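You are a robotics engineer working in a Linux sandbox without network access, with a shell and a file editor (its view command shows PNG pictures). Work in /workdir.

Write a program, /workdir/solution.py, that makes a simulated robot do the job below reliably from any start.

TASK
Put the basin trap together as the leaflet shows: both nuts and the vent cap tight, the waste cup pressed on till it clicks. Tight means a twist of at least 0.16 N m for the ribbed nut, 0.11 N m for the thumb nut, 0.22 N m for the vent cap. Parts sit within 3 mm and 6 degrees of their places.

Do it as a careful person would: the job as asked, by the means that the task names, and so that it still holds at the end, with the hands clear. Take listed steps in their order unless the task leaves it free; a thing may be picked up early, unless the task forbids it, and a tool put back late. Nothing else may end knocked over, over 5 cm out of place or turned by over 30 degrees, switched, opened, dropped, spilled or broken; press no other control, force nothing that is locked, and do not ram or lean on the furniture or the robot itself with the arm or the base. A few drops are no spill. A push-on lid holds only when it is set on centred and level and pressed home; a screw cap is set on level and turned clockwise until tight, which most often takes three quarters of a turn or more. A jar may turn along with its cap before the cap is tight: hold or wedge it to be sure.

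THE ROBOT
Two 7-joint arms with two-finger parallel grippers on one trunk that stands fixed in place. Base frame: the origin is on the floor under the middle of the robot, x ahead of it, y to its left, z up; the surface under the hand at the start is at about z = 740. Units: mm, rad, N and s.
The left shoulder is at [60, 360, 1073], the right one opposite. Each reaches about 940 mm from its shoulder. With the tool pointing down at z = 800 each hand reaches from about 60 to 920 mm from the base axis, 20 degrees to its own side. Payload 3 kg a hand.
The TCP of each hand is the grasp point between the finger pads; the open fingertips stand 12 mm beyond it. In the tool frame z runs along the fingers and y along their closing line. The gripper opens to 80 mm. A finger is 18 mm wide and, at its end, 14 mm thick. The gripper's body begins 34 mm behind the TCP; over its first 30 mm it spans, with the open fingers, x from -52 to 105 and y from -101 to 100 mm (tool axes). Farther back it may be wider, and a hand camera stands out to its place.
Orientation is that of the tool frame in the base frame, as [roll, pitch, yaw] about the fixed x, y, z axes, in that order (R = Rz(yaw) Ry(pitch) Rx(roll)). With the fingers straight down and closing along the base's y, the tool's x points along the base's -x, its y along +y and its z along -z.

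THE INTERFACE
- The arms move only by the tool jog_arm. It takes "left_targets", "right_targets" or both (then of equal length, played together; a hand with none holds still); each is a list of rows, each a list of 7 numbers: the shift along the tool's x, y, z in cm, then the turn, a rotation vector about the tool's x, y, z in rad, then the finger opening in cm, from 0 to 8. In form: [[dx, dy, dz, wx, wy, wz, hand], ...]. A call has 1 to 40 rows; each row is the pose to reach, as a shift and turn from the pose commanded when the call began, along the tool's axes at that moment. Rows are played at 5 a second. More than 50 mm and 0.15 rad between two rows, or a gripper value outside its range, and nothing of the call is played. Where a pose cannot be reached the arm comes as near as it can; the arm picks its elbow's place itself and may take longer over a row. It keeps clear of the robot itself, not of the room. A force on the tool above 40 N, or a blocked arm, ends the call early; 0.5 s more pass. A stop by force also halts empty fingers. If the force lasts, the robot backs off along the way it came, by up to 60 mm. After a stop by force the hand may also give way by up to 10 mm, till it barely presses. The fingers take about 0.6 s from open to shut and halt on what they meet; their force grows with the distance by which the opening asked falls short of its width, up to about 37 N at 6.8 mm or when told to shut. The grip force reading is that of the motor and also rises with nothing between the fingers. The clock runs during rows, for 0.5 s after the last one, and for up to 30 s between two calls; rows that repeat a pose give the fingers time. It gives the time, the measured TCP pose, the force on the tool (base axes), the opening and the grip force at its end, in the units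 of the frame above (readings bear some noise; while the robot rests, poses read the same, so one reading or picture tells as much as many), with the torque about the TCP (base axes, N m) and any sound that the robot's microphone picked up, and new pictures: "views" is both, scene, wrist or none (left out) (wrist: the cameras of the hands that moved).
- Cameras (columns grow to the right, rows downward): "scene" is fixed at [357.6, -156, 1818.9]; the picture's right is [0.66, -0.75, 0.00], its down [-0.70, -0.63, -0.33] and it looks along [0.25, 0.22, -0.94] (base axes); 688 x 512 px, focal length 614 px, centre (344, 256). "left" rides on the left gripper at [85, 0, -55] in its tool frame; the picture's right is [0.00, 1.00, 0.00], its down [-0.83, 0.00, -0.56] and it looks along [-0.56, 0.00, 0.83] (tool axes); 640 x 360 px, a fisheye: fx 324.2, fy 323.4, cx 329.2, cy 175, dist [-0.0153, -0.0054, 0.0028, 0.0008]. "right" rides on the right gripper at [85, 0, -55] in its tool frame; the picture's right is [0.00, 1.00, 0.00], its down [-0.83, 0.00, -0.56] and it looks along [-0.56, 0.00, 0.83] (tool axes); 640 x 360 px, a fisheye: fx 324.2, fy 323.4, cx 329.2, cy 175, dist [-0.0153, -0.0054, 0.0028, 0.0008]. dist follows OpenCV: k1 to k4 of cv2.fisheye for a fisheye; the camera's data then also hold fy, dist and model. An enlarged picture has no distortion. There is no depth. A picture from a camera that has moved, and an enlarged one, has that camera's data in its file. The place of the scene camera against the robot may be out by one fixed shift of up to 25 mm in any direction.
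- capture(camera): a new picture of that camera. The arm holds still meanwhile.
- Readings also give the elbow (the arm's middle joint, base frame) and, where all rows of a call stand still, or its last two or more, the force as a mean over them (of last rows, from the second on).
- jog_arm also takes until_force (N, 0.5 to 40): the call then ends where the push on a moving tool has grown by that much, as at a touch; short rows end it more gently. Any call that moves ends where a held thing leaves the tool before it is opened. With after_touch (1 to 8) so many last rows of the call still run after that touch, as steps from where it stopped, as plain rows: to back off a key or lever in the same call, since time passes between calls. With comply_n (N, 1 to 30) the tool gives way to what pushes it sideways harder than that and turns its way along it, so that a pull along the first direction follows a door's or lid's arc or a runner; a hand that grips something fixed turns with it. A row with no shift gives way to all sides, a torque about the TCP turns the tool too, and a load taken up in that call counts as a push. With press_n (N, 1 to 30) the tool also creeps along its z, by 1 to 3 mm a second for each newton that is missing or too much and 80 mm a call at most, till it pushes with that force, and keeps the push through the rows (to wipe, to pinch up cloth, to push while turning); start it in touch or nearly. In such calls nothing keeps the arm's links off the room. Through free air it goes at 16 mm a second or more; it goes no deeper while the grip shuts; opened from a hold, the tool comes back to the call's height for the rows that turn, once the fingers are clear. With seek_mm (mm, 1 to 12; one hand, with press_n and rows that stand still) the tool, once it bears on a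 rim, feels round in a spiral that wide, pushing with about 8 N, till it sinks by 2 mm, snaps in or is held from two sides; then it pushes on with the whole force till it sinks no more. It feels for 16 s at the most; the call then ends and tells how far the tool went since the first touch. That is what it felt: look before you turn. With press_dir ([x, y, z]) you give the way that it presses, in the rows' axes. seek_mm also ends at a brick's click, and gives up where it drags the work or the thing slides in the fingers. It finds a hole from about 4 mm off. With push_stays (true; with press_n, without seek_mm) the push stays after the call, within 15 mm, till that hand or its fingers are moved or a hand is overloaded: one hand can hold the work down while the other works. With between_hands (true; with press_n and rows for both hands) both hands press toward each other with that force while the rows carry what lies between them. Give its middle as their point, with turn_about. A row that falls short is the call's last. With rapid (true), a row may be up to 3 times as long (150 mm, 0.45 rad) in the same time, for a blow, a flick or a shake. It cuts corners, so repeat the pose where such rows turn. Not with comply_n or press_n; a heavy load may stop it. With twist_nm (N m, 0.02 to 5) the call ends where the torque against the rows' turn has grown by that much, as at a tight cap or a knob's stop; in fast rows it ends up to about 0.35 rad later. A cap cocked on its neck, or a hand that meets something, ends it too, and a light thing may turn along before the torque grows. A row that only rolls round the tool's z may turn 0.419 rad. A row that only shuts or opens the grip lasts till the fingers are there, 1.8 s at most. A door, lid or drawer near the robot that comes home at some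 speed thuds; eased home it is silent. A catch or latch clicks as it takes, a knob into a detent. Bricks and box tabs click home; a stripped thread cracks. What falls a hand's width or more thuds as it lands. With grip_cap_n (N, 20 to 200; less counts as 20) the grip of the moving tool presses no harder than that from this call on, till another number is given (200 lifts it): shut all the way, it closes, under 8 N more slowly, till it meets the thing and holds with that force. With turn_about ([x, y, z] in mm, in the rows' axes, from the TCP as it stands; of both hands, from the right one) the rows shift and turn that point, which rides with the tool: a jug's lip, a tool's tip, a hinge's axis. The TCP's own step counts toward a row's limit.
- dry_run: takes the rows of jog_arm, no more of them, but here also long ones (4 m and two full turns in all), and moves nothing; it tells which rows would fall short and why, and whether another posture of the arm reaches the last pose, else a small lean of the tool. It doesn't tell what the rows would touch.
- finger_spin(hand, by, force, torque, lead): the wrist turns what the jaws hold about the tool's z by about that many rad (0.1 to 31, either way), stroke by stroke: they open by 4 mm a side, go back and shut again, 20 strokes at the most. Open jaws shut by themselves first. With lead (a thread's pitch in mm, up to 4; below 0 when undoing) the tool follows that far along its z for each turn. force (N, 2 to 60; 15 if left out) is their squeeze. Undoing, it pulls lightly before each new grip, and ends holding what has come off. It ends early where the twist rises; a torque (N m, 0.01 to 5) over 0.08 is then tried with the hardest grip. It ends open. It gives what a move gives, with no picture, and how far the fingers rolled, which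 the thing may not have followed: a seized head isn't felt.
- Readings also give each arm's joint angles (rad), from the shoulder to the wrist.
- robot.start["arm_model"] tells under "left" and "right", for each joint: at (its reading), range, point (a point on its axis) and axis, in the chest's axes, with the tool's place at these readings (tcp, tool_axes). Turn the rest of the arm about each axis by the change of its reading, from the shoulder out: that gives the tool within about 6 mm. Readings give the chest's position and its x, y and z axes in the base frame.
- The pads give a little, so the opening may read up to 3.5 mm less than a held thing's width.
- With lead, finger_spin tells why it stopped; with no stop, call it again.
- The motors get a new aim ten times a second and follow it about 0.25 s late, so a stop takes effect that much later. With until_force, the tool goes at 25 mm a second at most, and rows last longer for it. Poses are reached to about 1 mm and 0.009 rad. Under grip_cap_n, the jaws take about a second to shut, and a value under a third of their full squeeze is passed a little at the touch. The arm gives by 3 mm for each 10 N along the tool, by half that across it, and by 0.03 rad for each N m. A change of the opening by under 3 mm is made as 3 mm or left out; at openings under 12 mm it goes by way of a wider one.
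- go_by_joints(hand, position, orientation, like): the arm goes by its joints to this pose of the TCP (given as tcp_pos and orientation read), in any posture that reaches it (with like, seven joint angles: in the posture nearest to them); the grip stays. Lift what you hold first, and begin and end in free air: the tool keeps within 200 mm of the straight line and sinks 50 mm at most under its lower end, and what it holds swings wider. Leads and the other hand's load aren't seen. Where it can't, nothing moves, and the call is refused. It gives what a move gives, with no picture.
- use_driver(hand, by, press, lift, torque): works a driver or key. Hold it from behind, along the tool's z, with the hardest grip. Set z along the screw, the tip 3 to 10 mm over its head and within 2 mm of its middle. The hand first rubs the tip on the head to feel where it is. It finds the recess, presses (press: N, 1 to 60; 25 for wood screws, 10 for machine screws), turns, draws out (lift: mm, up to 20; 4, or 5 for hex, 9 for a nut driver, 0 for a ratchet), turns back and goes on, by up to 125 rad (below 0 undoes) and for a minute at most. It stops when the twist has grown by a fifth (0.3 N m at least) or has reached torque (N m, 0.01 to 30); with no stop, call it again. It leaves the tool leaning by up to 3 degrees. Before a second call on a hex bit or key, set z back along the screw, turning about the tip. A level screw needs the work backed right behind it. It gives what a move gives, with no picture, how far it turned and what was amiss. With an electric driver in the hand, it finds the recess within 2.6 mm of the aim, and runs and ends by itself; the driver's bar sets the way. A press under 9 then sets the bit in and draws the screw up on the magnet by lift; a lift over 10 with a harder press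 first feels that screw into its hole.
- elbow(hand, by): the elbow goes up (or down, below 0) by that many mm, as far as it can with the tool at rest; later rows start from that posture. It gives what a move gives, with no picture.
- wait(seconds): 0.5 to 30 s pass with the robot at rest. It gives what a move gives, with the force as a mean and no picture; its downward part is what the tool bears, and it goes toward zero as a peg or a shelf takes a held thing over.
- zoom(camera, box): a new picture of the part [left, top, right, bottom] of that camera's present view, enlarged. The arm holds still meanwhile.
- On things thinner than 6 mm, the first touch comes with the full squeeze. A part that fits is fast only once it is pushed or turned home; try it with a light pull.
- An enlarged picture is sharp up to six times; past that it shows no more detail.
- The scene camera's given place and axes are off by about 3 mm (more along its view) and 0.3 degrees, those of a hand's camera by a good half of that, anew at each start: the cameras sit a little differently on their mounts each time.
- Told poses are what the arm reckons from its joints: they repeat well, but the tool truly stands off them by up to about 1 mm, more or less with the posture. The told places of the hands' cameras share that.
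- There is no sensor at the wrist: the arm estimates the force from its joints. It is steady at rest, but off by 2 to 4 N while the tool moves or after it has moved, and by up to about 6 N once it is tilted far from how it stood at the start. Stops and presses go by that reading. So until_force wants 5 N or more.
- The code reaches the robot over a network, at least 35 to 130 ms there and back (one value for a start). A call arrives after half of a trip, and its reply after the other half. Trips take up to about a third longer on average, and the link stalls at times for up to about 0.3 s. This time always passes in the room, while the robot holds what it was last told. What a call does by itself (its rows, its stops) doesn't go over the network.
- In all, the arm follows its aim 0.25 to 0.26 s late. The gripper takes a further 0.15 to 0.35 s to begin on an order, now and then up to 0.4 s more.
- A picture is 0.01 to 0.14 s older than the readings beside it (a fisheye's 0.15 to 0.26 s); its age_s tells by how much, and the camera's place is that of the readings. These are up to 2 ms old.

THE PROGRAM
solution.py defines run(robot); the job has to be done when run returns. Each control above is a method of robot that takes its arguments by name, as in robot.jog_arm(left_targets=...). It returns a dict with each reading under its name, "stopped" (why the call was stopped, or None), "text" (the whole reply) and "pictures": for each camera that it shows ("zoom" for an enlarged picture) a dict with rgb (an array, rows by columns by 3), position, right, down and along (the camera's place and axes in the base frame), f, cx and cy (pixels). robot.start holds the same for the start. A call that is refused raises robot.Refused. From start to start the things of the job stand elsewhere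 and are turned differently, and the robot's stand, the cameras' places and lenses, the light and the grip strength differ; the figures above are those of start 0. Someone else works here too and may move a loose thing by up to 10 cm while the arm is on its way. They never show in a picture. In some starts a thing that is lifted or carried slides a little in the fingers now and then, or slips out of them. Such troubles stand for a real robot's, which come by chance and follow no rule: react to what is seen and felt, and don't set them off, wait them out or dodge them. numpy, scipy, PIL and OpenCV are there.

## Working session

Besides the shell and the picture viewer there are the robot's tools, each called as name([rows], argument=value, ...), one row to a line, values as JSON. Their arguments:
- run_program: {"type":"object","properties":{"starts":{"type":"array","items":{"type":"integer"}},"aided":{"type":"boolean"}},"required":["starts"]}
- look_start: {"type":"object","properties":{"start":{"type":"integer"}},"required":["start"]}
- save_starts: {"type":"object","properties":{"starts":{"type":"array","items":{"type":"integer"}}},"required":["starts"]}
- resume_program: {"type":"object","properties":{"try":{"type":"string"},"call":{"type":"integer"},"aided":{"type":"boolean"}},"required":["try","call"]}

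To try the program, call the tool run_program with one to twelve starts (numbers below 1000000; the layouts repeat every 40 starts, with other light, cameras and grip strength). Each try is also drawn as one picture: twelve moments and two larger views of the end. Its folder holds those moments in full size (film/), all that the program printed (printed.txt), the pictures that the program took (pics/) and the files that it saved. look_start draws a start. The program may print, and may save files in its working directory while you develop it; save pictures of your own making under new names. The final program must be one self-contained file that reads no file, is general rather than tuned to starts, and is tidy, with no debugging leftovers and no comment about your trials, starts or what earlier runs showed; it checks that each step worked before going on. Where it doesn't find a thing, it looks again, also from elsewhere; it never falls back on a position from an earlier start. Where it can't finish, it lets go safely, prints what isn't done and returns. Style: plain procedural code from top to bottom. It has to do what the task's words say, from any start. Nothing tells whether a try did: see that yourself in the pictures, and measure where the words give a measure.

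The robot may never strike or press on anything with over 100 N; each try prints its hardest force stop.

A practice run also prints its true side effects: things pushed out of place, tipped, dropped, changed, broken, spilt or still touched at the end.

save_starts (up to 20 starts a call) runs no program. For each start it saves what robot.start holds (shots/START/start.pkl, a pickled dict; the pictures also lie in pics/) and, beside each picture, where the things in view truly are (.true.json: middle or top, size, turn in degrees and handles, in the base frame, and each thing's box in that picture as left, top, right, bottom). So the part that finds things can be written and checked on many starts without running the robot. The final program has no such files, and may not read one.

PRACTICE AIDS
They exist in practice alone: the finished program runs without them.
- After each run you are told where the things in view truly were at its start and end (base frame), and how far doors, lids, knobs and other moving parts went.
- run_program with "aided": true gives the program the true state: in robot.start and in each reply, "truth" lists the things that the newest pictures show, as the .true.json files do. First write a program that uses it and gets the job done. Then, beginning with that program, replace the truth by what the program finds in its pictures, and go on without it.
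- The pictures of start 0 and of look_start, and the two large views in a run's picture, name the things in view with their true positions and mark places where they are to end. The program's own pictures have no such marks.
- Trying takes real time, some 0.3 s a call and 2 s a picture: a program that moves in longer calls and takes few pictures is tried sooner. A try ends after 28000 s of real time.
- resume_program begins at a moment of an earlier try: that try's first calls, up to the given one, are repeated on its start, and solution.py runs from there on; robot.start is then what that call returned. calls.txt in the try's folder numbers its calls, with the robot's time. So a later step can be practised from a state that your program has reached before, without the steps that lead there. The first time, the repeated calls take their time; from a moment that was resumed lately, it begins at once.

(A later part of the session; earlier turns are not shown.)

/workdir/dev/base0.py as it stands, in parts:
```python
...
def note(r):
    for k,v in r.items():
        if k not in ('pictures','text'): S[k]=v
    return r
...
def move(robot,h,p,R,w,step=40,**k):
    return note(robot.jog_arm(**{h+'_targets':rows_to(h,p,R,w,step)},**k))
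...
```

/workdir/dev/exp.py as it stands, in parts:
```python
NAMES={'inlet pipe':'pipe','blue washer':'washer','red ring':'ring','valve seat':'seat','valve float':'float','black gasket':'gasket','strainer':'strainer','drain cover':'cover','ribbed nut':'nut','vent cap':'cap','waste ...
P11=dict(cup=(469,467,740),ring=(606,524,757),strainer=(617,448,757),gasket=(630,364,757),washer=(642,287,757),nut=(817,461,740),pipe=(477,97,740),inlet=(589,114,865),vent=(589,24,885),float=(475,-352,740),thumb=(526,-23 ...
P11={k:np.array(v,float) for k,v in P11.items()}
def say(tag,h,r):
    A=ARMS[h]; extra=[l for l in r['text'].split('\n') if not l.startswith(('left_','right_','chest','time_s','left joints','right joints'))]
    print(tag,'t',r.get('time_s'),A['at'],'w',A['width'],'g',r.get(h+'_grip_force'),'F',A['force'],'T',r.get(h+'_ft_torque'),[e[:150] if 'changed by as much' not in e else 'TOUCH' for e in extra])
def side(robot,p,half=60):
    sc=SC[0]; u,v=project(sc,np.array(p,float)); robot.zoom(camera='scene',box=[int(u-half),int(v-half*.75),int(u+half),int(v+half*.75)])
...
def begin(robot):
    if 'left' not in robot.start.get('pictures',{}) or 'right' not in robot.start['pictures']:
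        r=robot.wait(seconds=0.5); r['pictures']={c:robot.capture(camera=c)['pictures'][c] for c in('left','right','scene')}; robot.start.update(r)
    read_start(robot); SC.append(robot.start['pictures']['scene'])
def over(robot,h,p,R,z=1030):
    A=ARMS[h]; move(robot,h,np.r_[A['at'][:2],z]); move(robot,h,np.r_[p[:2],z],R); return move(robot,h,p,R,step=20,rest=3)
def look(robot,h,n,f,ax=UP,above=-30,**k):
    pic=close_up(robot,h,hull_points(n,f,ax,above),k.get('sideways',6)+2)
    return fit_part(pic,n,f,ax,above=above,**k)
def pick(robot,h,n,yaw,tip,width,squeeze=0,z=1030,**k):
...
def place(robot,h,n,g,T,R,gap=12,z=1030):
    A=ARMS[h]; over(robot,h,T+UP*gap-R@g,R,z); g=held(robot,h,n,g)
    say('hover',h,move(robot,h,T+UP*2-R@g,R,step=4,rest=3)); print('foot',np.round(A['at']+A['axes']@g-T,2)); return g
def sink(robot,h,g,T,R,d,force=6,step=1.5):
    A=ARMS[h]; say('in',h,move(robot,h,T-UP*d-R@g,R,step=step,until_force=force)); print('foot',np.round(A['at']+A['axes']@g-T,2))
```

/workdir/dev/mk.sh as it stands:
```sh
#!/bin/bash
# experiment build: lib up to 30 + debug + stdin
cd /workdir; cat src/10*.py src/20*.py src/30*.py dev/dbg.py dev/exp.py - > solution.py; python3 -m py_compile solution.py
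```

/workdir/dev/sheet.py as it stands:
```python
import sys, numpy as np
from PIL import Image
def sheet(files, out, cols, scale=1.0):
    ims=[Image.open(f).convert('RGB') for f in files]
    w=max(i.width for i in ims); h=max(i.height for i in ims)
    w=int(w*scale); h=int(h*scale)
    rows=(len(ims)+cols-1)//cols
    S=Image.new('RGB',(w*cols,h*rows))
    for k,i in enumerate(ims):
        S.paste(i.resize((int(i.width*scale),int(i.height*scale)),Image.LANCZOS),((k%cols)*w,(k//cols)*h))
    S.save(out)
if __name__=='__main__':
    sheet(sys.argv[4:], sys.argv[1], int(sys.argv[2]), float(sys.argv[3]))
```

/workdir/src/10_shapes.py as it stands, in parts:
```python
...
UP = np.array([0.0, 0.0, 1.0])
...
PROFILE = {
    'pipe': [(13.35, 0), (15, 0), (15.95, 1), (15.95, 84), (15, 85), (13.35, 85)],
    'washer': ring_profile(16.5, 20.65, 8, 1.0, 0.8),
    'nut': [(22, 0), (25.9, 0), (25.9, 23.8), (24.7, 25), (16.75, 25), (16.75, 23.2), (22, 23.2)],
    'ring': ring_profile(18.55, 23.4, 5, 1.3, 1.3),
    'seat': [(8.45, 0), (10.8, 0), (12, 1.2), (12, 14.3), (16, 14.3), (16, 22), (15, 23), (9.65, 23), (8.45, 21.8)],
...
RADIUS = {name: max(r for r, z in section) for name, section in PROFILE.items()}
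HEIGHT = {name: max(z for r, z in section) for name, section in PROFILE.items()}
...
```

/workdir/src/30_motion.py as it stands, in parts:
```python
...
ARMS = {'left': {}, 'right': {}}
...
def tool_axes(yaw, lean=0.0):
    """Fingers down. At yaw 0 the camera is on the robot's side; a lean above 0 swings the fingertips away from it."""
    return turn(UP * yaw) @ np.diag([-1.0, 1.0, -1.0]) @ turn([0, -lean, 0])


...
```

```bash
cd /workdir
dev/mk.sh <<'EOF'
def tr(r,n): return [(t['centre'],t['yaw'],t['tilt'],t['size']) for t in r['truth'] if NAMES.get(t['name'])==n]
def run(robot):
    begin(robot); h='left'; A=ARMS[h]; A['lens_shift']=np.array([-0.08,0.92,-0.9])
    R=tool_axes(np.radians(-81))
    for n,sq in (('washer',(11,15,19)),('ring',(2,6,12,20)),('gasket',(2,6,12,20))):
        f=P11[n].copy(); A['opening']=2*RADIUS[n]+14
        for s in sq:
            over(robot,h,f+UP*35,R,800); f=look(robot,h,n,f)[0]; f[2]=757
            move(robot,h,f+UP*9.5,R,step=8,rest=2)
            say('%s squeeze %d'%(n,s),h,move(robot,h,opening=2*RADIUS[n]-s,rest=5))
            say('lift',h,move(robot,h,f+UP*15.5,R,step=3,rest=6))
            r=robot.zoom(camera=h,box=[220,190,440,360]); t=tr(r,n); print(t)
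            move(robot,h,f+UP*9.7,R,step=3,rest=1); move(robot,h,opening=2*RADIUS[n]+14,rest=3)
EOF
```

```text
(no output)
```

resume_program(try="005_start11", call=35, aided=true)

```text
start 11: the program ran to its end; ended at 205 s after 114 calls; force stops 0; side effects: none; picture: runs/008_start11/film.png
truly, at the start (base frame, mm): inlet pipe middle [477.0, 97.0, 782.0], turned 162.0 degrees; blue washer middle [642.0, 287.0, 761.0], turned -81.0 degrees; red ring middle [606.0, 524.0, 759.0], turned -81.0 degrees; valve seat middle [586.0, -154.0, 752.0], turned -58.0 degrees; valve float middle [475.0, -352.0, 756.0], turned -26.0 degrees; black gasket middle [630.0, 364.0, 760.0], turned -81.0 degrees; strainer middle [617.0, 448.0, 762.0], turned -81.0 degrees; drain cover middle [420.0, -106.0, 751.0], turned -7.0 degrees; ribbed nut middle [817.0, 461.0, 753.0], turned 84.0 degrees; vent cap middle [538.0, -76.0, 761.0], turned -173.0 degrees; waste cup middle [469.0, 467.0, 774.0], turned -5.0 degrees; thumb nut middle [526.0, -230.0, 746.0], turned 77.0 degrees; ribbed board middle [624.0, 404.0, 748.0], turned -81.0 degrees; leaflet middle [837.0, -59.0, 873.0], turned -92.0 degrees
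truly, at the end (base frame, mm): inlet pipe middle [590.0, 116.0, 877.0], turned 162.0 degrees; blue washer middle [636.0, 281.0, 761.0], turned -83.0 degrees; red ring middle [624.0, 495.0, 755.0], turned 11.0 degrees; valve seat middle [586.0, -154.0, 752.0], turned -58.0 degrees; valve float middle [475.0, -352.0, 756.0], turned -26.0 degrees; black gasket middle [624.0, 359.0, 760.0], turned -83.0 degrees; strainer middle [616.0, 445.0, 762.0], turned -81.0 degrees; drain cover middle [420.0, -106.0, 751.0], turned -7.0 degrees; ribbed nut middle [817.0, 461.0, 753.0], turned 84.0 degrees; vent cap middle [538.0, -76.0, 761.0], turned -173.0 degrees; waste cup middle [469.0, 467.0, 774.0], turned -5.0 degrees; thumb nut middle [526.0, -230.0, 746.0], turned 77.0 degrees; ribbed board middle [619.0, 396.0, 748.0], turned -82.0 degrees
[0. 0.] 0.98
ring squeeze 2 t 108.2 [605.8 522.9 766.9] w 44.7 g 0.7 F [ 1.2  0.6 -0.1] T [-0.16, 0.28, 0.12] []
lift t 110.4 [605.8 523.6 771.9] w 44.7 g 0.2 F [ 0.2  1.4 -1.3] T [-0.15, 0.24, 0.25] []
[([606.0, 525.0, 759.0], -81.0, 0, [47.0, 47.0, 5.0])]
   fit 5 ring [603.73 524.5  756.45] d [-1.4  1.2 -0.6] tilt [0. 0.] 0.99
ring squeeze 6 t 120.4 [603.9 525.3 767.1] w 41.1 g 1.1 F [-0.1  0.2  0. ] T [0.04, -0.06, 0.07] []
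lift t 122.5 [604.4 524.2 772.2] w 40.8 g 0.3 F [-0.8  1.2 -0.6] T [-0.1, 0.02, 0.07] []
[([604.0, 524.0, 759.0], -81.0, 0, [47.0, 47.0, 5.0])]
   fit 6 ring [602.4  522.76 756.15] d [-1.3 -1.7 -0.8] tilt [0. 0.] 0.98
ring squeeze 12 t 134.6 [602.7 523.3 767.2] w 34.3 g 1.3 F [0.2 0.2 0.6] T [0.07, 0.16, 0.15] []
lift t 137.5 [601.4 522.9 771.8] w 34.1 g 0.1 F [0.2 0.8 0.6] T [0.25, 0.26, 0.12] []
[([618.0, 494.0, 760.0], 13.0, 153, [47.0, 47.0, 5.0])]
   fit 7 ring [604.56 525.47 750.97] d [ 2.2  2.7 -6. ] tilt [0. 0.] 0.28
ring squeeze 20 t 147.9 [604.8 525.3 766.6] w 27.0 g 0.0 F [-0.6  0.7 -1.2] T [0.0, 0.03, 0.2] []
lift t 150.0 [605.3 525.7 772. ] w 27.0 g 0.0 F [ 0.4 -0.1 -0.6] T [0.19, 0.19, 0.06] []
[([624.0, 495.0, 755.0], 11.0, 158, [47.0, 47.0, 5.0])]
   fit 8 gasket [626.1  357.78 756.58] d [-3.9 -6.2 -0.4] tilt [0. 0.] 0.98
gasket squeeze 2 t 161.7 [625.6 357.8 766.4] w 53.3 g 0.1 F [ 0.8 -0.4 -0.5] T [0.35, 0.08, 0.11] []
lift t 164.1 [626.5 357.4 772.4] w 53.8 g 0.1 F [ 0.   1.7 -0.7] T [-0.06, 0.09, -0.05] []
[([627.0, 358.0, 760.0], -82.0, 0, [57.0, 57.0, 6.0])]
   fit 9 gasket [626.05 357.47 756.71] d [-0.1 -0.3 -0.3] tilt [0. 0.] 0.98
gasket squeeze 6 t 174.2 [626.1 357.4 767.1] w 50.4 g 1.2 F [-0.3  0.4  0.2] T [0.14, 0.14, -0.05] []
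lift t 176.3 [626.2 357.4 772.2] w 50.2 g 1.0 F [-0.7  0.9 -0.4] T [-0.05, 0.08, 0.05] []
[([626.0, 358.0, 760.0], -83.0, 0, [57.0, 57.0, 6.0])]
   fit 10 gasket [625.37 357.77 756.67] d [-0.7  0.3 -0.3] tilt [0. 0.] 0.99
gasket squeeze 12 t 187.0 [625.7 357.6 766.8] w 45.0 g 3.4 F [-0.5  0.8 -0.8] T [-0.02, 0.17, 0.21] []
lift t 189.2 [625.2 357.9 772.5] w 44.7 g 0.9 F [-0.6  0.  -0.4] T [0.16, 0.06, 0.15] []
[([625.0, 359.0, 761.0], -83.0, 1, [57.0, 57.0, 6.0])]
   fit 11 gasket [624.71 357.56 756.56] d [-0.7 -0.2 -0.4] tilt [0. 0.] 0.99
gasket squeeze 20 t 199.3 [624.8 357.5 766.4] w 35.1 g 5.0 F [-0.3  0.7  0. ] T [0.07, 0.03, 0.28] []
lift t 201.6 [624.8 357.3 772.7] w 35.1 g 3.8 F [ 0.2  0.8 -1.8] T [0.13, -0.18, 0.07] []
[([625.0, 358.0, 766.0], -83.0, 0, [57.0, 57.0, 6.0])]
```

```bash
cd /workdir; R=runs/008_start11; head -13 $R/printed.txt; python3 dev/sheet.py pics/a.png 6 0.5 $(ls $R/pics/*zoom.png | tail -22 | awk 'NR%2==0')
```

```text
   fit 1 washer [641.83 285.98 756.22] d [-0.2 -1.  -0.8] tilt [0. 0.] 0.99
washer squeeze 11 t 68.8 [641.  286.3 766.1] w 30.4 g 2.1 F [0.5 1.1 0.6] T [0.02, 0.17, 0.2] []
lift t 71.2 [642.1 285.3 772.6] w 30.2 g 1.1 F [-0.1  0.9  0.4] T [0.02, 0.11, 0.12] []
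[([642.0, 286.0, 761.0], -81.0, 0, [41.0, 41.0, 8.0])]
   fit 2 washer [641.27 285.39 756.36] d [-0.6 -0.6 -0.6] tilt [0. 0.] 0.99
washer squeeze 15 t 81.6 [641.  285.5 766. ] w 26.3 g 2.6 F [ 1.2  0.7 -0.4] T [-0.09, 0.28, -0.06] []
lift t 84.0 [641.6 285.6 772.5] w 26.3 g 2.0 F [ 1.2  1.  -0.2] T [-0.08, 0.14, 0.07] []
[([641.0, 286.0, 768.0], -82.0, 0, [41.0, 41.0, 8.0])]
   fit 3 washer [641.   285.15 756.18] d [-0.3 -0.2 -0.8] tilt [0. 0.] 0.99
washer squeeze 19 t 94.0 [641.3 285.1 766.7] w 23.1 g 4.2 F [0.2 1.4 0.5] T [-0.28, -0.17, 0.14] []
lift t 96.1 [641.  285.2 771.9] w 23.1 g 3.6 F [ 1.2  0.3 -0.9] T [0.05, 0.08, -0.07] []
[([641.0, 286.0, 766.0], -82.0, 0, [41.0, 41.0, 8.0])]
   fit 4 ring [605.1  523.35 756.46] d [-0.9 -0.6 -0.5] tilt [0. 0.] 0.98
```

View /workdir/pics/a.png

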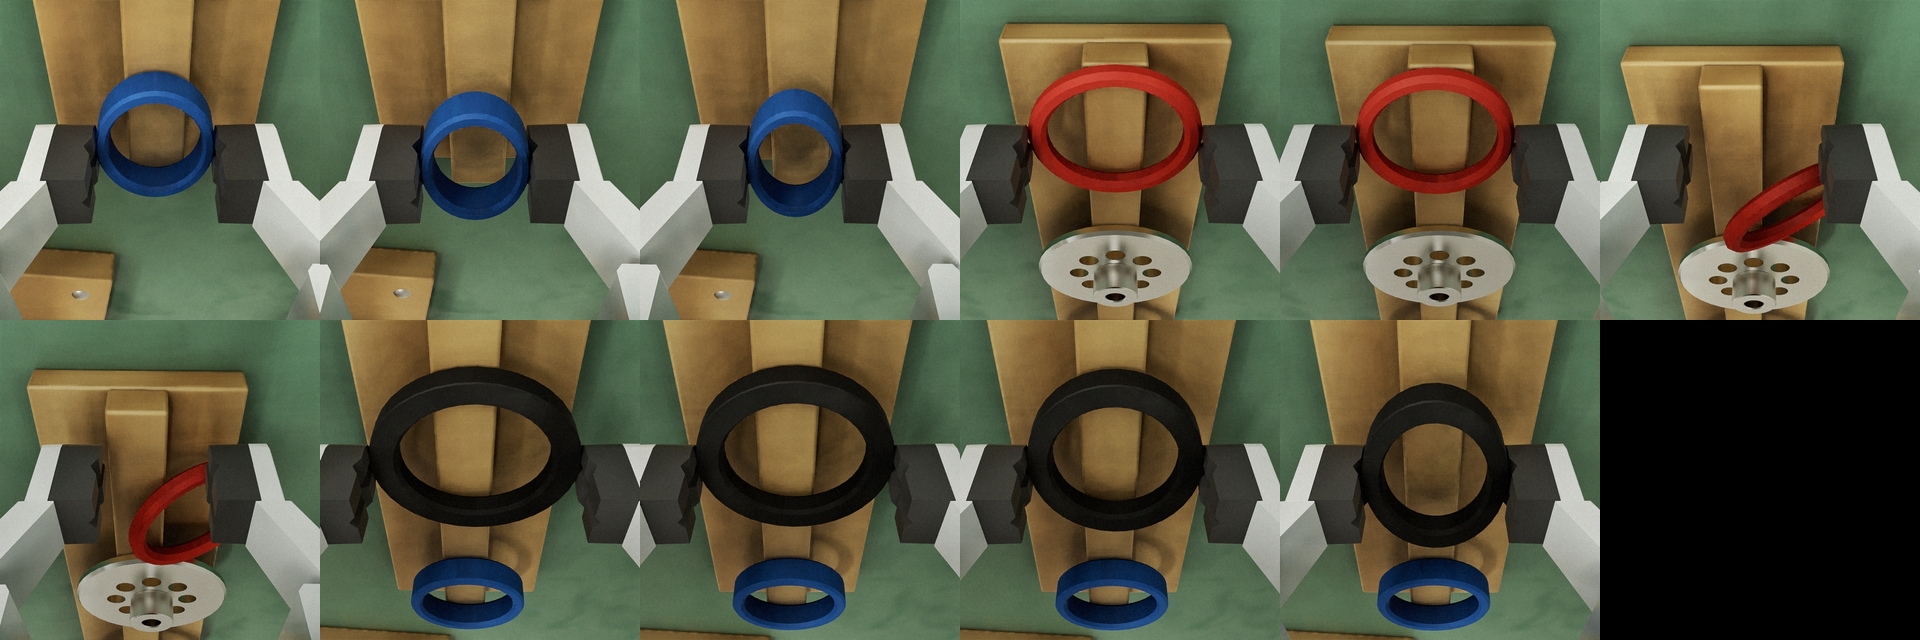

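```bash
cd /workdir
cat >> dev/exp.py <<'EOF'
def tr(r,n): return [(t['centre'],t['yaw'],t['tilt']) for t in r.get('truth',[]) if NAMES.get(t['name'])==n]
def held(robot,h,n,g):
    A=ARMS[h]; f,a,q=look(robot,h,n,A['at']+A['axes']@g,sideways=4,depth=4,tilt=.15)
    g=(f-A['at'])@A['axes']; print('in hand',np.round(g,2),np.round(np.degrees(a@A['axes'])[:2],1)); return g
def pinch(robot,h,n,yaw,tip,side_=1,z=850,**k):
    A=ARMS[h]; R=tool_axes(yaw); A['opening']=80
    over(robot,h,P11[n]+UP*(HEIGHT[n]+30),R,z)
    f,a,q=look(robot,h,n,P11[n]); f[2]=P11[n][2]
    ri=min(r for r,z in PROFILE[n]); mid=(RADIUS[n]+np.sqrt(ri**2-64))/2; c=f+R[:,1]*mid*side_
    move(robot,h,c+UP*(HEIGHT[n]+20),R,opening=RADIUS[n]-np.sqrt(ri**2-64)+8,rest=4)
    say('down',h,move(robot,h,c+UP*(12.3+tip),R,step=4,rest=3))
    say('shut',h,move(robot,h,opening=0,rest=4,**k))
    g=(f-A['at'])@A['axes']; print('expected in hand',np.round(g,2))
    say('lift',h,move(robot,h,A['at']+UP*40,step=10,rest=3))
    return held(robot,h,n,g)
EOF
dev/mk.sh <<'EOF'
def run(robot):
    begin(robot); h='left'; A=ARMS[h]; A['lens_shift']=np.array([-0.08,0.92,-0.9])
    T=np.array([589.4,114.77,919.4]); R=tool_axes(0); V=np.array([589.6,24.2,885.])
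    g=pinch(robot,h,'washer',0,3.5)
    g=place(robot,h,'washer',g,T,R,z=980)
    sink(robot,h,g,T,R,6,step=0.7); side(robot,T)
    say('open',h,move(robot,h,opening=16,rest=4)); side(robot,T)
    move(robot,h,T+UP*30,R,opening=35,rest=2); side(robot,T-UP*30)
    say('push',h,move(robot,h,T-UP*40,R,step=3,until_force=6)); side(robot,T-UP*30)
    move(robot,h,opening=60,rest=2)
    g=pick(robot,h,'nut',0,6,52,z=980)
    g=place(robot,h,'nut',g,T,R,z=980)
    sink(robot,h,g,T,R,75,step=2); side(robot,T-UP*30)
    r=note(robot.finger_spin(hand=h,by=14,force=25,torque=0.3,lead=2.5)); say('spin',h,r); side(robot,T-UP*30)
    move(robot,h,T+UP*40,opening=80)
    g=pinch(robot,h,'ring',0,1.5,side_=-1,z=980)
    over(robot,h,V+UP*12-R@g,R,990); g=place(robot,h,'ring',g,V,R,z=930)
    sink(robot,h,g,V,R,5,step=0.7); side(robot,V)
    say('open',h,move(robot,h,opening=16,rest=4)); side(robot,V)
    move(robot,h,A['at']+UP*80)
EOF
```

```text
(no output)
```

resume_program(try="005_start11", call=35, aided=true)

```text
start 11: the program ran to its end; ended at 216 s after 68 calls; force stops 0; side effects: none; picture: runs/009_start11/film.png
truly, at the start (base frame, mm): inlet pipe middle [477.0, 97.0, 782.0], turned 162.0 degrees; blue washer middle [642.0, 287.0, 761.0], turned -81.0 degrees; red ring middle [606.0, 524.0, 759.0], turned -81.0 degrees; valve seat middle [586.0, -154.0, 752.0], turned -58.0 degrees; valve float middle [475.0, -352.0, 756.0], turned -26.0 degrees; black gasket middle [630.0, 364.0, 760.0], turned -81.0 degrees; strainer middle [617.0, 448.0, 762.0], turned -81.0 degrees; drain cover middle [420.0, -106.0, 751.0], turned -7.0 degrees; ribbed nut middle [817.0, 461.0, 753.0], turned 84.0 degrees; vent cap middle [538.0, -76.0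, 761.0], turned -173.0 degrees; waste cup middle [469.0, 467.0, 774.0], turned -5.0 degrees; thumb nut middle [526.0, -230.0, 746.0], turned 77.0 degrees; ribbed board middle [624.0, 404.0, 748.0], turned -81.0 degrees; leaflet middle [837.0, -59.0, 873.0], turned -92.0 degrees
truly, at the end (base frame, mm): inlet pipe middle [591.0, 115.0, 877.0], turned -108.0 degrees; blue washer middle [643.0, 286.0, 761.0], turned -106.0 degrees; red ring middle [591.0, 25.0, 870.0], turned -81.0 degrees; valve seat middle [586.0, -154.0, 752.0], turned -58.0 degrees; valve float middle [475.0, -352.0, 756.0], turned -26.0 degrees; black gasket middle [630.0, 364.0, 760.0], turned -81.0 degrees; strainer middle [617.0, 448.0, 762.0], turned -81.0 degrees; drain cover middle [420.0, -106.0, 751.0], turned -7.0 degrees; ribbed nut middle [590.0, 115.0, 868.0], turned -2.0 degrees; vent cap middle [538.0, -76.0, 761.0], turned -173.0 degrees; waste cup middle [469.0, 467.0, 774.0], turned -5.0 degrees; thumb nut middle [526.0, -230.0, 746.0], turned 77.0 degrees; leaflet middle [837.0, -59.0, 873.0], turned -92.0 degrees
 -2.9] tilt [-9.6 -5.1] 0.15
in hand [  0.82 -14.88  18.75] [ 9.6 -5.2]
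   fit 3 washer [588.6  110.34 924.78] d [-0.8 -4.2 -7.2] tilt [ 9.8 10.1] 0.31
in hand [  1.57 -19.03  25.95] [-9.7 10.1]
hover t 81.3 [591.3 134.  947.2] w 0.0 g 33.7 F [ 1.3 -0.3  0.4] T [0.07, 0.15, 0.01] []
foot [0.3  0.17 1.88]
in t 84.2 [591.3 133.9 939.7] w 0.0 g 33.3 F [ 1.   1.2 -0.3] T [-0.14, 0.06, 0.2] []
foot [ 0.38  0.27 -5.77]
open t 86.2 [591.3 133.8 938.6] w 16.1 g 0.1 F [ 0.1  1.4 -0.6] T [-0.05, -0.02, 0.18] []
push t 92.8 [590.2 114.9 885.8] w 35.1 g 0.1 F [0.1 1.4 0. ] T [-0.23, 0.09, 0.1] ['TOUCH']
   fit 4 nut [816.67 459.85 739.82] d [-0.3 -1.2 -0.2] tilt [0. 0.] 0.82
down t 105.8 [816.8 459.3 757.4] w 68.1 g 0.1 F [ 0.9  1.5 -1.1] T [-0.38, 0.15, 0.16] []
shut t 107.7 [817.  459.1 757.4] w 51.7 g 42.8 F [1.2 0.8 0.4] T [-0.03, 0.17, 0.05] []
expected in hand [ 0.26  0.65 17.41]
lift t 109.8 [816.9 459.3 797.3] w 51.7 g 42.9 F [ 1.1  0.5 -0.4] T [0.05, 0.19, 0.23] []
   fit 5 nut [817.64 458.73 778.62] d [ 1.1 -1.3 -1.3] tilt [-0.7  0.1] 0.89
in hand [-0.81 -0.67 18.68] [0.9 0.4]
   fit 6 nut [589.26 114.64 931.03] d [-0.3  0.1  0. ] tilt [-1.1  0.4] 0.84
in hand [-0.52 -0.57 18.67] [1.  0.4]
hover t 119.0 [588.8 115.3 940.2] w 51.7 g 43.0 F [-0.2  1.4 -0.5] T [0.02, -0.02, 0.02] []
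foot [-0.04 -0.03  2.13]
in t 125.6 [589.  115.  885.9] w 51.7 g 42.9 F [ 0.4  2.2 -0.1] T [-0.26, 0.1, 0.07] ['TOUCH']
foot [  0.03  -0.4  -52.17]
spin t 181.7 [589.9 114.9 885.9] w 65.5 g 0.1 F [ 0.7  0.8 -0.8] T [0.2, 0.03, 0.03] ['fingers rolled: 13.998', 'strokes: 6']
   fit 7 ring [605.2  523.51 756.67] d [-0.8 -0.5 -0.3] tilt [0. 0.] 0.97
down t 193.8 [604.9 503.9 770.7] w 14.8 g 0.0 F [-0.1  0.2  0.3] T [-0.15, -0.04, 0.13] []
shut t 195.6 [604.9 503.9 770.7] w 5.2 g 43.1 F [0.1 0.4 0.2] T [-0.15, -0.02, 0.15] []
expected in hand [-0.26 19.56 13.77]
lift t 197.7 [604.7 503.4 810.5] w 5.2 g 43.3 F [-0.2  0.5 -1.8] T [0.0, 0.05, -0.01] []
   fit 8 ring [604.51 522.76 796.08] d [-0.5 -0.2 -0.7] tilt [-1.1 -0.2] 0.99
in hand [ 0.24 19.31 14.49] [ 1. -0.]
   fit 9 ring [589.38  24.09 897.31] d [0.1 0.1 0.1] tilt [-0.9  0.1] 0.99
in hand [ 0.18 19.42 14.36] [1. 0.]
hover t 210.6 [589.7   4.5 901.1] w 5.2 g 43.1 F [-0.3  1.   0.2] T [0.13, 0.01, 0.16] []
foot [-0.12 -0.31  1.71]
in t 213.3 [589.6   4.6 898.6] w 5.2 g 42.9 F [-0.3  0.8  0.2] T [0.17, -0.02, 0.15] ['TOUCH']
foot [-0.22 -0.21 -0.79]
open t 215.2 [589.7   4.5 898.6] w 16.1 g 0.1 F [0.4 0.7 0.1] T [0.09, 0.09, 0.05] []
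```

```bash
cd /workdir; R=runs/009_start11; head -7 $R/printed.txt; python3 dev/sheet.py pics/a.png 4 0.6 $R/fit_002*jpg $R/fit_008*jpg $(ls $R/pics/*zoom.png | tail -2)
```

```text
   fit 1 washer [642.15 286.49 756.34] d [ 0.1 -0.5 -0.7] tilt [0. 0.] 0.99
down t 70.5 [641.4 303.8 772.8] w 14.8 g 0.1 F [0.1 1.5 0.7] T [-0.09, 0.22, 0.24] []
shut t 72.4 [641.4 303.8 772.8] w 4.9 g 43.0 F [0.1 1.2 0.7] T [-0.07, 0.2, 0.22] []
expected in hand [ -0.77 -17.28  15.83]
lift t 73.9 [642.  303.8 813.1] w 0.0 g 33.4 F [-0.7  0.7 -0.9] T [0.07, -0.01, 0.02] ['stopped in row 6 (left hand): the held thing left the tool; the commanded pose is now the measured one']
   fit 2 washer [641.15 288.89 794.38] d [-1.6  2.4 -2.9] tilt [-9.6 -5.1] 0.15
in hand [  0.82 -14.88  18.75] [ 9.6 -5.2]
```

View /workdir/pics/a.png

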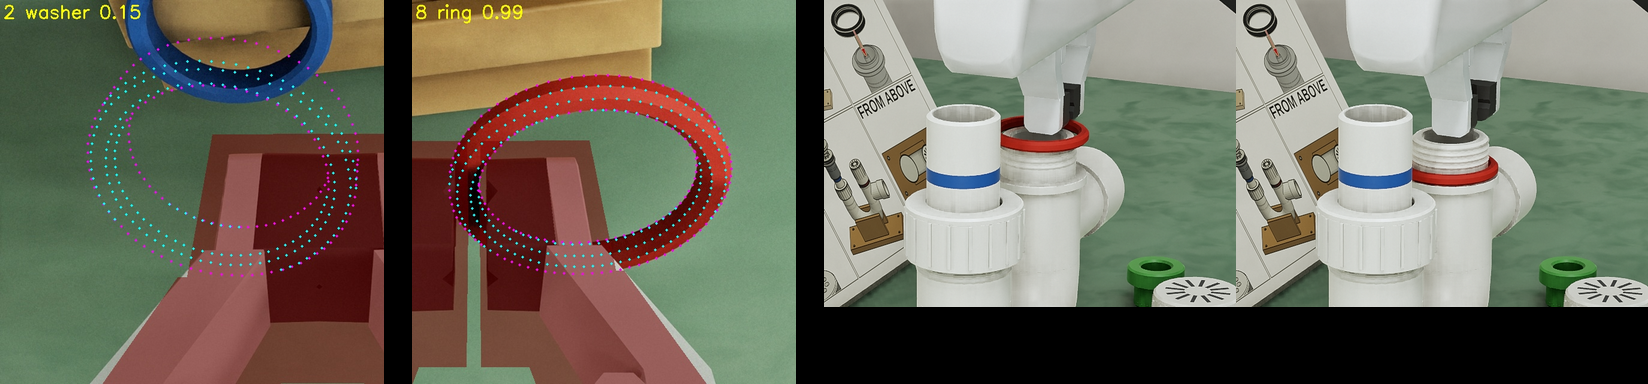

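```bash
cd /workdir
dev/mk.sh <<'EOF'
def run(robot):
    begin(robot); h='left'; A=ARMS[h]; A['lens_shift']=np.array([-0.08,0.92,-0.4])
    for n,tests in (('washer',((0,1.0),(-1.4,1),(-.7,1),(0,2.5),(-1.4,2.5),(0,4))),('gasket',((0,1),(-1.4,1),(-.7,2.5))),('ring',((-1.4,1),(-.7,1),(-.7,2.5)))):
        f=P11[n].copy()
        for yaw,tip in tests:
            R=tool_axes(yaw); A['opening']=80
            move(robot,h,np.r_[A['at'][:2],830]);move(robot,h,f+UP*73,R);move(robot,h,f+UP*38,R,rest=3); f,_,q=look(robot,h,n,f); f[2]=757
            if q<.8: break
            ri=min(r for r,z in PROFILE[n]); mid=(RADIUS[n]+np.sqrt(ri**2-64))/2; c=f+R[:,1]*mid
            move(robot,h,c+UP*(HEIGHT[n]+18),R,opening=RADIUS[n]-np.sqrt(ri**2-64)+8,rest=4)
            move(robot,h,c+UP*(12.3+tip),R,step=3,rest=3); p=A['at']
            say('%s yaw %.1f tip %.1f'%(n,yaw,tip),h,move(robot,h,opening=0,rest=4))
            g=(f-A['at'])@A['axes']
            say('lift',h,move(robot,h,A['at']+UP*12,step=4,rest=12)); print(np.round(g,2)); held(robot,h,n,g)
            move(robot,h,p+UP*.5,R,step=3,rest=1); move(robot,h,opening=15,rest=3)
EOF
```

```text
(no output)
```

resume_program(try="005_start11", call=35, aided=true)

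```text
start 11: the program ran to its end; ended at 197 s after 78 calls; force stops 0; side effects: none; picture: runs/010_start11/film.png
truly, at the start (base frame, mm): inlet pipe middle [477.0, 97.0, 782.0], turned 162.0 degrees; blue washer middle [642.0, 287.0, 761.0], turned -81.0 degrees; red ring middle [606.0, 524.0, 759.0], turned -81.0 degrees; valve seat middle [586.0, -154.0, 752.0], turned -58.0 degrees; valve float middle [475.0, -352.0, 756.0], turned -26.0 degrees; black gasket middle [630.0, 364.0, 760.0], turned -81.0 degrees; strainer middle [617.0, 448.0, 762.0], turned -81.0 degrees; drain cover middle [420.0, -106.0, 751.0], turned -7.0 degrees; ribbed nut middle [817.0, 461.0, 753.0], turned 84.0 degrees; vent cap middle [538.0, -76.0, 761.0], turned -173.0 degrees; waste cup middle [469.0, 467.0, 774.0], turned -5.0 degrees; thumb nut middle [526.0, -230.0, 746.0], turned 77.0 degrees; ribbed board middle [624.0, 404.0, 748.0], turned -81.0 degrees; leaflet middle [837.0, -59.0, 873.0], turned -92.0 degrees
truly, at the end (base frame, mm): inlet pipe middle [590.0, 116.0, 877.0], turned 162.0 degrees; blue washer middle [605.0, 523.0, 765.0], turned -79.0 degrees; red ring middle [605.0, 523.0, 759.0], turned -79.0 degrees; valve seat middle [586.0, -154.0, 752.0], turned -58.0 degrees; valve float middle [475.0, -352.0, 756.0], turned -26.0 degrees; black gasket middle [631.0, 364.0, 760.0], turned -80.0 degrees; strainer middle [617.0, 448.0, 762.0], turned -81.0 degrees; drain cover middle [420.0, -106.0, 751.0], turned -7.0 degrees; ribbed nut middle [817.0, 461.0, 753.0], turned 84.0 degrees; vent cap middle [538.0, -76.0, 761.0], turned -173.0 degrees; waste cup middle [469.0, 467.0, 774.0], turned -5.0 degrees; thumb nut middle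 [526.0, -230.0, 746.0], turned 77.0 degrees; ribbed board middle [624.0, 404.0, 748.0], turned -81.0 degrees
.2 1.2 0.7] T [-0.04, 0.44, 0.27] []
lift t 76.3 [641.6 304.5 782.7] w 4.9 g 43.0 F [-0.4  0.4 -1.2] T [0.07, -0.02, 0.0] []
[ -0.65 -17.79  14.46]
   fit 2 washer [641.66 286.59 767.17] d [-0.5 -0.1 -1.1] tilt [0.1 0.3] 0.98
in hand [ -0.16 -17.86  15.59] [-0.   0.1]
   fit 3 washer [641.64 285.75 755.69] d [-0.5 -0.7 -1.3] tilt [0. 0.] 0.99
washer yaw -1.4 tip 1.0 t 91.5 [659.1 289.4 770.2] w 4.7 g 42.8 F [-0.1  1.3 -0.5] T [-0.16, 0.12, 0.13] []
lift t 95.2 [659.3 288.6 782.3] w 4.7 g 42.7 F [-0.4  1.8 -1. ] T [-0.27, 0.11, 0.01] []
[ -0.69 -17.87  13.13]
   fit 4 washer [641.45 284.23 767.94] d [-0.4 -0.7 -1.2] tilt [ 0.3 -0. ] 1.00
in hand [ -1.34 -18.38  14.28] [0.2 0.5]
   fit 5 washer [644.33 284.87 752.79] d [ 2.7 -0.9 -4.2] tilt [0. 0.] 0.15
   fit 6 gasket [629.89 363.69 756.29] d [-0.1 -0.3 -0.7] tilt [0. 0.] 0.99
gasket yaw 0.0 tip 1.0 t 118.3 [630.3 387.1 770.4] w 11.4 g 42.8 F [0.1 0.9 0.9] T [-0.06, -0.07, 0.11] []
lift t 122.0 [630.3 386.8 781.7] w 11.4 g 43.3 F [ 1.   0.7 -1.4] T [0.0, 0.18, -0.14] []
[  0.37 -23.36  13.48]
   fit 7 gasket [630.16 364.75 768.5 ] d [0.3 1.4 0.2] tilt [0.3 0.8] 0.90
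in hand [  0.1  -22.01  13.28] [-0.3  0.6]
   fit 8 gasket [629.58 364.15 756.35] d [-0.3  0.5 -0.7] tilt [0. 0.] 0.99
gasket yaw -1.4 tip 1.0 t 141.2 [653.1 368.5 770.3] w 11.4 g 43.1 F [ 0.1  1.2 -0.8] T [-0.12, 0.08, 0.26] []
lift t 145.0 [653.3 368.6 781.7] w 11.4 g 43.0 F [-0.6  1.3 -1.6] T [-0.19, -0.05, 0.2] []
[ -0.3  -23.89  13.34]
   fit 9 gasket [631.13 364.3  767.3 ] d [ 1.4  0.1 -1.1] tilt [1.9 0.2] 0.88
in hand [ -0.48 -22.55  14.44] [0.  1.8]
   fit 10 gasket [629.96 362.5  756.22] d [ 0.4 -1.6 -0.8] tilt [0. 0.] 0.98
gasket yaw -0.7 tip 2.5 t 162.8 [645.6 381.  772.3] w 11.2 g 43.2 F [0.1 0.8 1. ] T [0.09, 0.08, 0.13] []
lift t 166.6 [645.5 380.8 783.8] w 11.2 g 43.1 F [ 0.1  0.7 -1.7] T [0.05, 0.13, -0.01] []
[  0.09 -24.2   15.34]
   fit 11 gasket [630.7  363.9  767.96] d [ 0.8  1.6 -0.5] tilt [2.5 0.4] 0.88
in hand [  0.47 -22.44  15.88] [-1.8  1.9]
   fit 12 ring [605.26 523.36 755.96] d [-0.7 -0.6 -1. ] tilt [0. 0.] 0.98
ring yaw -1.4 tip 1.0 t 184.7 [625.3 526.7 771.1] w 6.8 g 43.4 F [1.  1.4 1.3] T [-0.08, 0.17, 0.13] []
lift t 188.5 [624.8 526.7 782.3] w 4.9 g 42.8 F [-0.2  0.7 -2.2] T [-0.08, 0.16, -0.14] []
[  0.18 -20.36  14.03]
   fit 13 ring [608.32 518.9  769.85] d [ 3.6 -4.5  1.7] tilt [3. 0.] 0.49
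in hand [ -4.83 -17.62  12.4 ] [-0.6  3.1]
   fit 14 ring [605.04 522.27 755.45] d [-0.2 -1.1 -1.6] tilt [0. 0.] 0.55
```

```bash
cd /workdir; R=$(ls -d runs/* | tail -1); grep -v '   fit' $R/printed.txt | sed 's/ F \[[^]]*\] T \[[^]]*\]//' | paste - - - - | cut -c1-260
```

```text
washer yaw 0.0 tip 1.0 t 72.5 [641.6 304.3 771.4] w 4.7 g 43.1 []	lift t 76.3 [641.6 304.5 782.7] w 4.9 g 43.0 []	[ -0.65 -17.79  14.46]	in hand [ -0.16 -17.86  15.59] [-0.   0.1]
washer yaw -1.4 tip 1.0 t 91.5 [659.1 289.4 770.2] w 4.7 g 42.8 []	lift t 95.2 [659.3 288.6 782.3] w 4.7 g 42.7 []	[ -0.69 -17.87  13.13]	in hand [ -1.34 -18.38  14.28] [0.2 0.5]
gasket yaw 0.0 tip 1.0 t 118.3 [630.3 387.1 770.4] w 11.4 g 42.8 []	lift t 122.0 [630.3 386.8 781.7] w 11.4 g 43.3 []	[  0.37 -23.36  13.48]	in hand [  0.1  -22.01  13.28] [-0.3  0.6]
gasket yaw -1.4 tip 1.0 t 141.2 [653.1 368.5 770.3] w 11.4 g 43.1 []	lift t 145.0 [653.3 368.6 781.7] w 11.4 g 43.0 []	[ -0.3  -23.89  13.34]	in hand [ -0.48 -22.55  14.44] [0.  1.8]
gasket yaw -0.7 tip 2.5 t 162.8 [645.6 381.  772.3] w 11.2 g 43.2 []	lift t 166.6 [645.5 380.8 783.8] w 11.2 g 43.1 []	[  0.09 -24.2   15.34]	in hand [  0.47 -22.44  15.88] [-1.8  1.9]
ring yaw -1.4 tip 1.0 t 184.7 [625.3 526.7 771.1] w 6.8 g 43.4 []	lift t 188.5 [624.8 526.7 782.3] w 4.9 g 42.8 []	[  0.18 -20.36  14.03]	in hand [ -4.83 -17.62  12.4 ] [-0.6  3.1]
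```

```bash
cd /workdir; R=runs/010_start11; python3 dev/sheet.py pics/a.png 4 0.7 $R/fit_00[2457]*jpg $R/fit_009*jpg $R/fit_01[134]*jpg; sed -n 20,40p $R/calls.txt >/dev/null; ls $R/film
```

```text
00_56s.png
01_66s.png
02_73s.png
03_84s.png
04_95s.png
05_107s.png
06_118s.png
07_133s.png
08_150s.png
09_173s.png
10_185s.png
11_197s.png
```

View /workdir/pics/a.png

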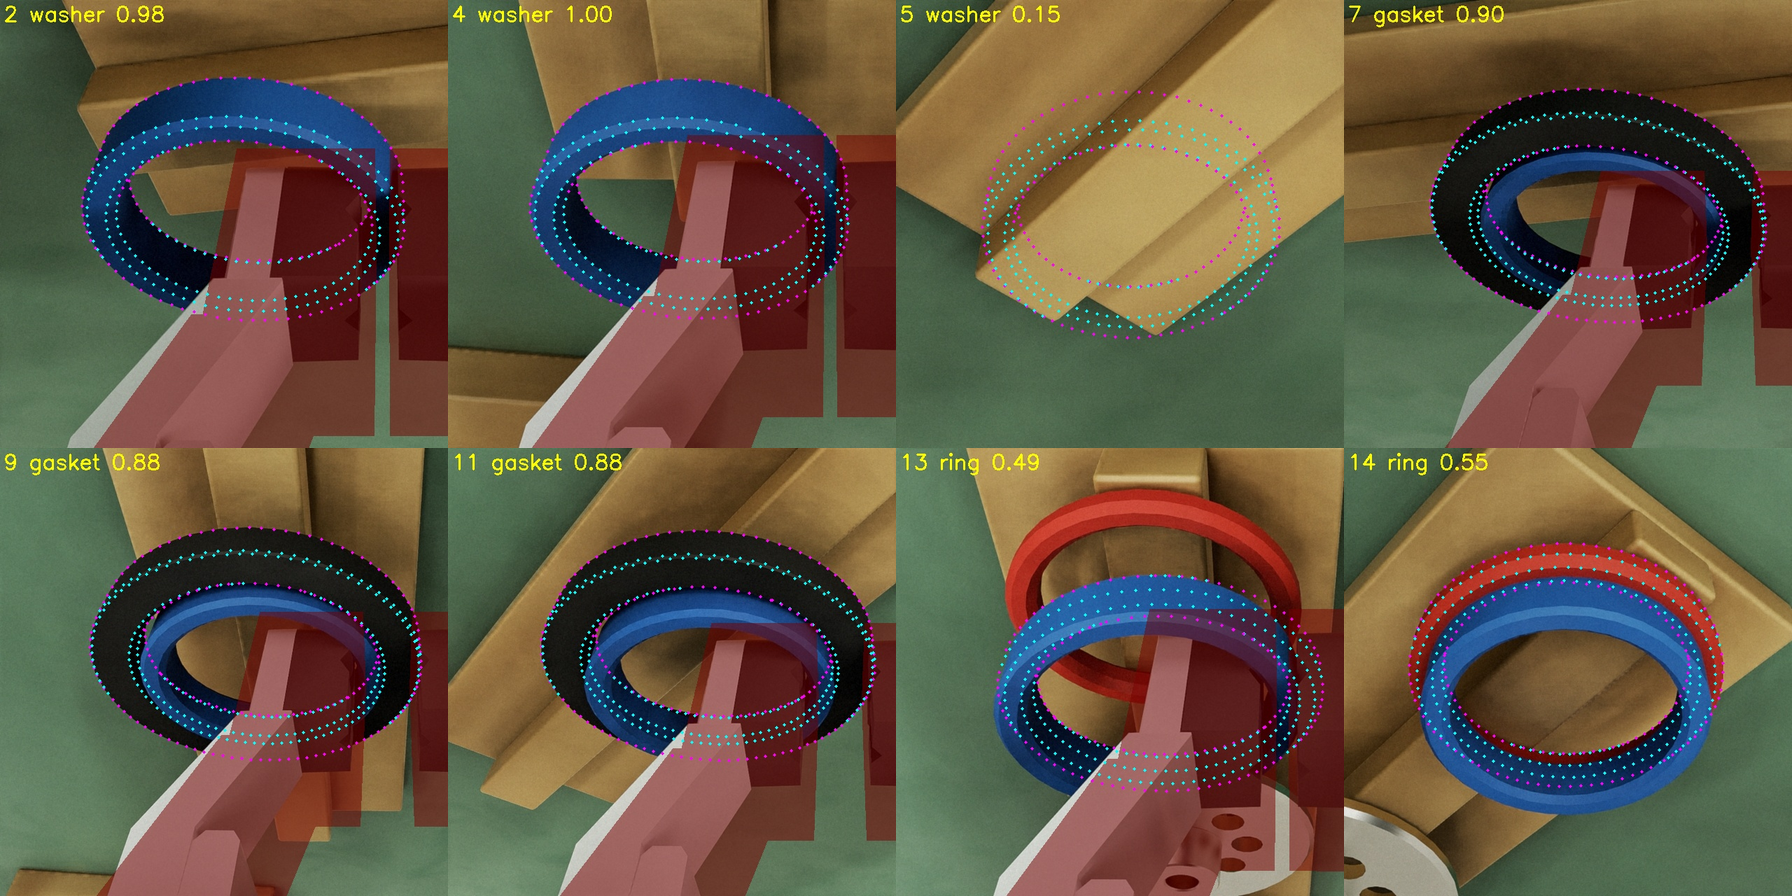

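```bash
cd /workdir
cat >> dev/exp.py <<'EOF'
def peek(robot,h,n): print('   truth',n,tr(robot.zoom(camera='scene',box=[280,150,440,270]),n))
EOF
dev/mk.sh <<'EOF'
def run(robot):
    begin(robot); h='left'; A=ARMS[h]; A['lens_shift']=np.array([-0.08,0.92,-0.9])
    T=np.array([589.4,114.77,919.4]); R=tool_axes(0); V=np.array([589.6,24.2,885.])
    g=pinch(robot,h,'washer',0,1.8,grip_cap_n=20)
    if A['width']<2: return
    g=place(robot,h,'washer',g,T,R,z=980)
    sink(robot,h,g,T,R,6,step=0.7); side(robot,T)
    say('open',h,move(robot,h,opening=18,rest=4,grip_cap_n=200)); side(robot,T)
    move(robot,h,A['at']+UP*30,R,rest=2); peek(robot,h,'washer')
    g=pick(robot,h,'nut',0,17,52,z=980)
    g=place(robot,h,'nut',g,T,R,z=980)
    sink(robot,h,g,T,R,75,step=2); peek(robot,h,'nut')
    move(robot,h,opening=62,rest=3); peek(robot,h,'nut')
    say('low',h,move(robot,h,np.r_[A['at'][:2],886.6],step=1,rest=2))
    for i in range(6):
        r=note(robot.finger_spin(hand=h,by=4.7,force=25,torque=0.3)); say('spin',h,r); peek(robot,h,'nut')
    move(robot,h,T+UP*40,opening=80,rest=3); look(robot,h,'nut',np.r_[T[:2],852],above=3); peek(robot,h,'washer')
EOF
```

```text
(no output)
```

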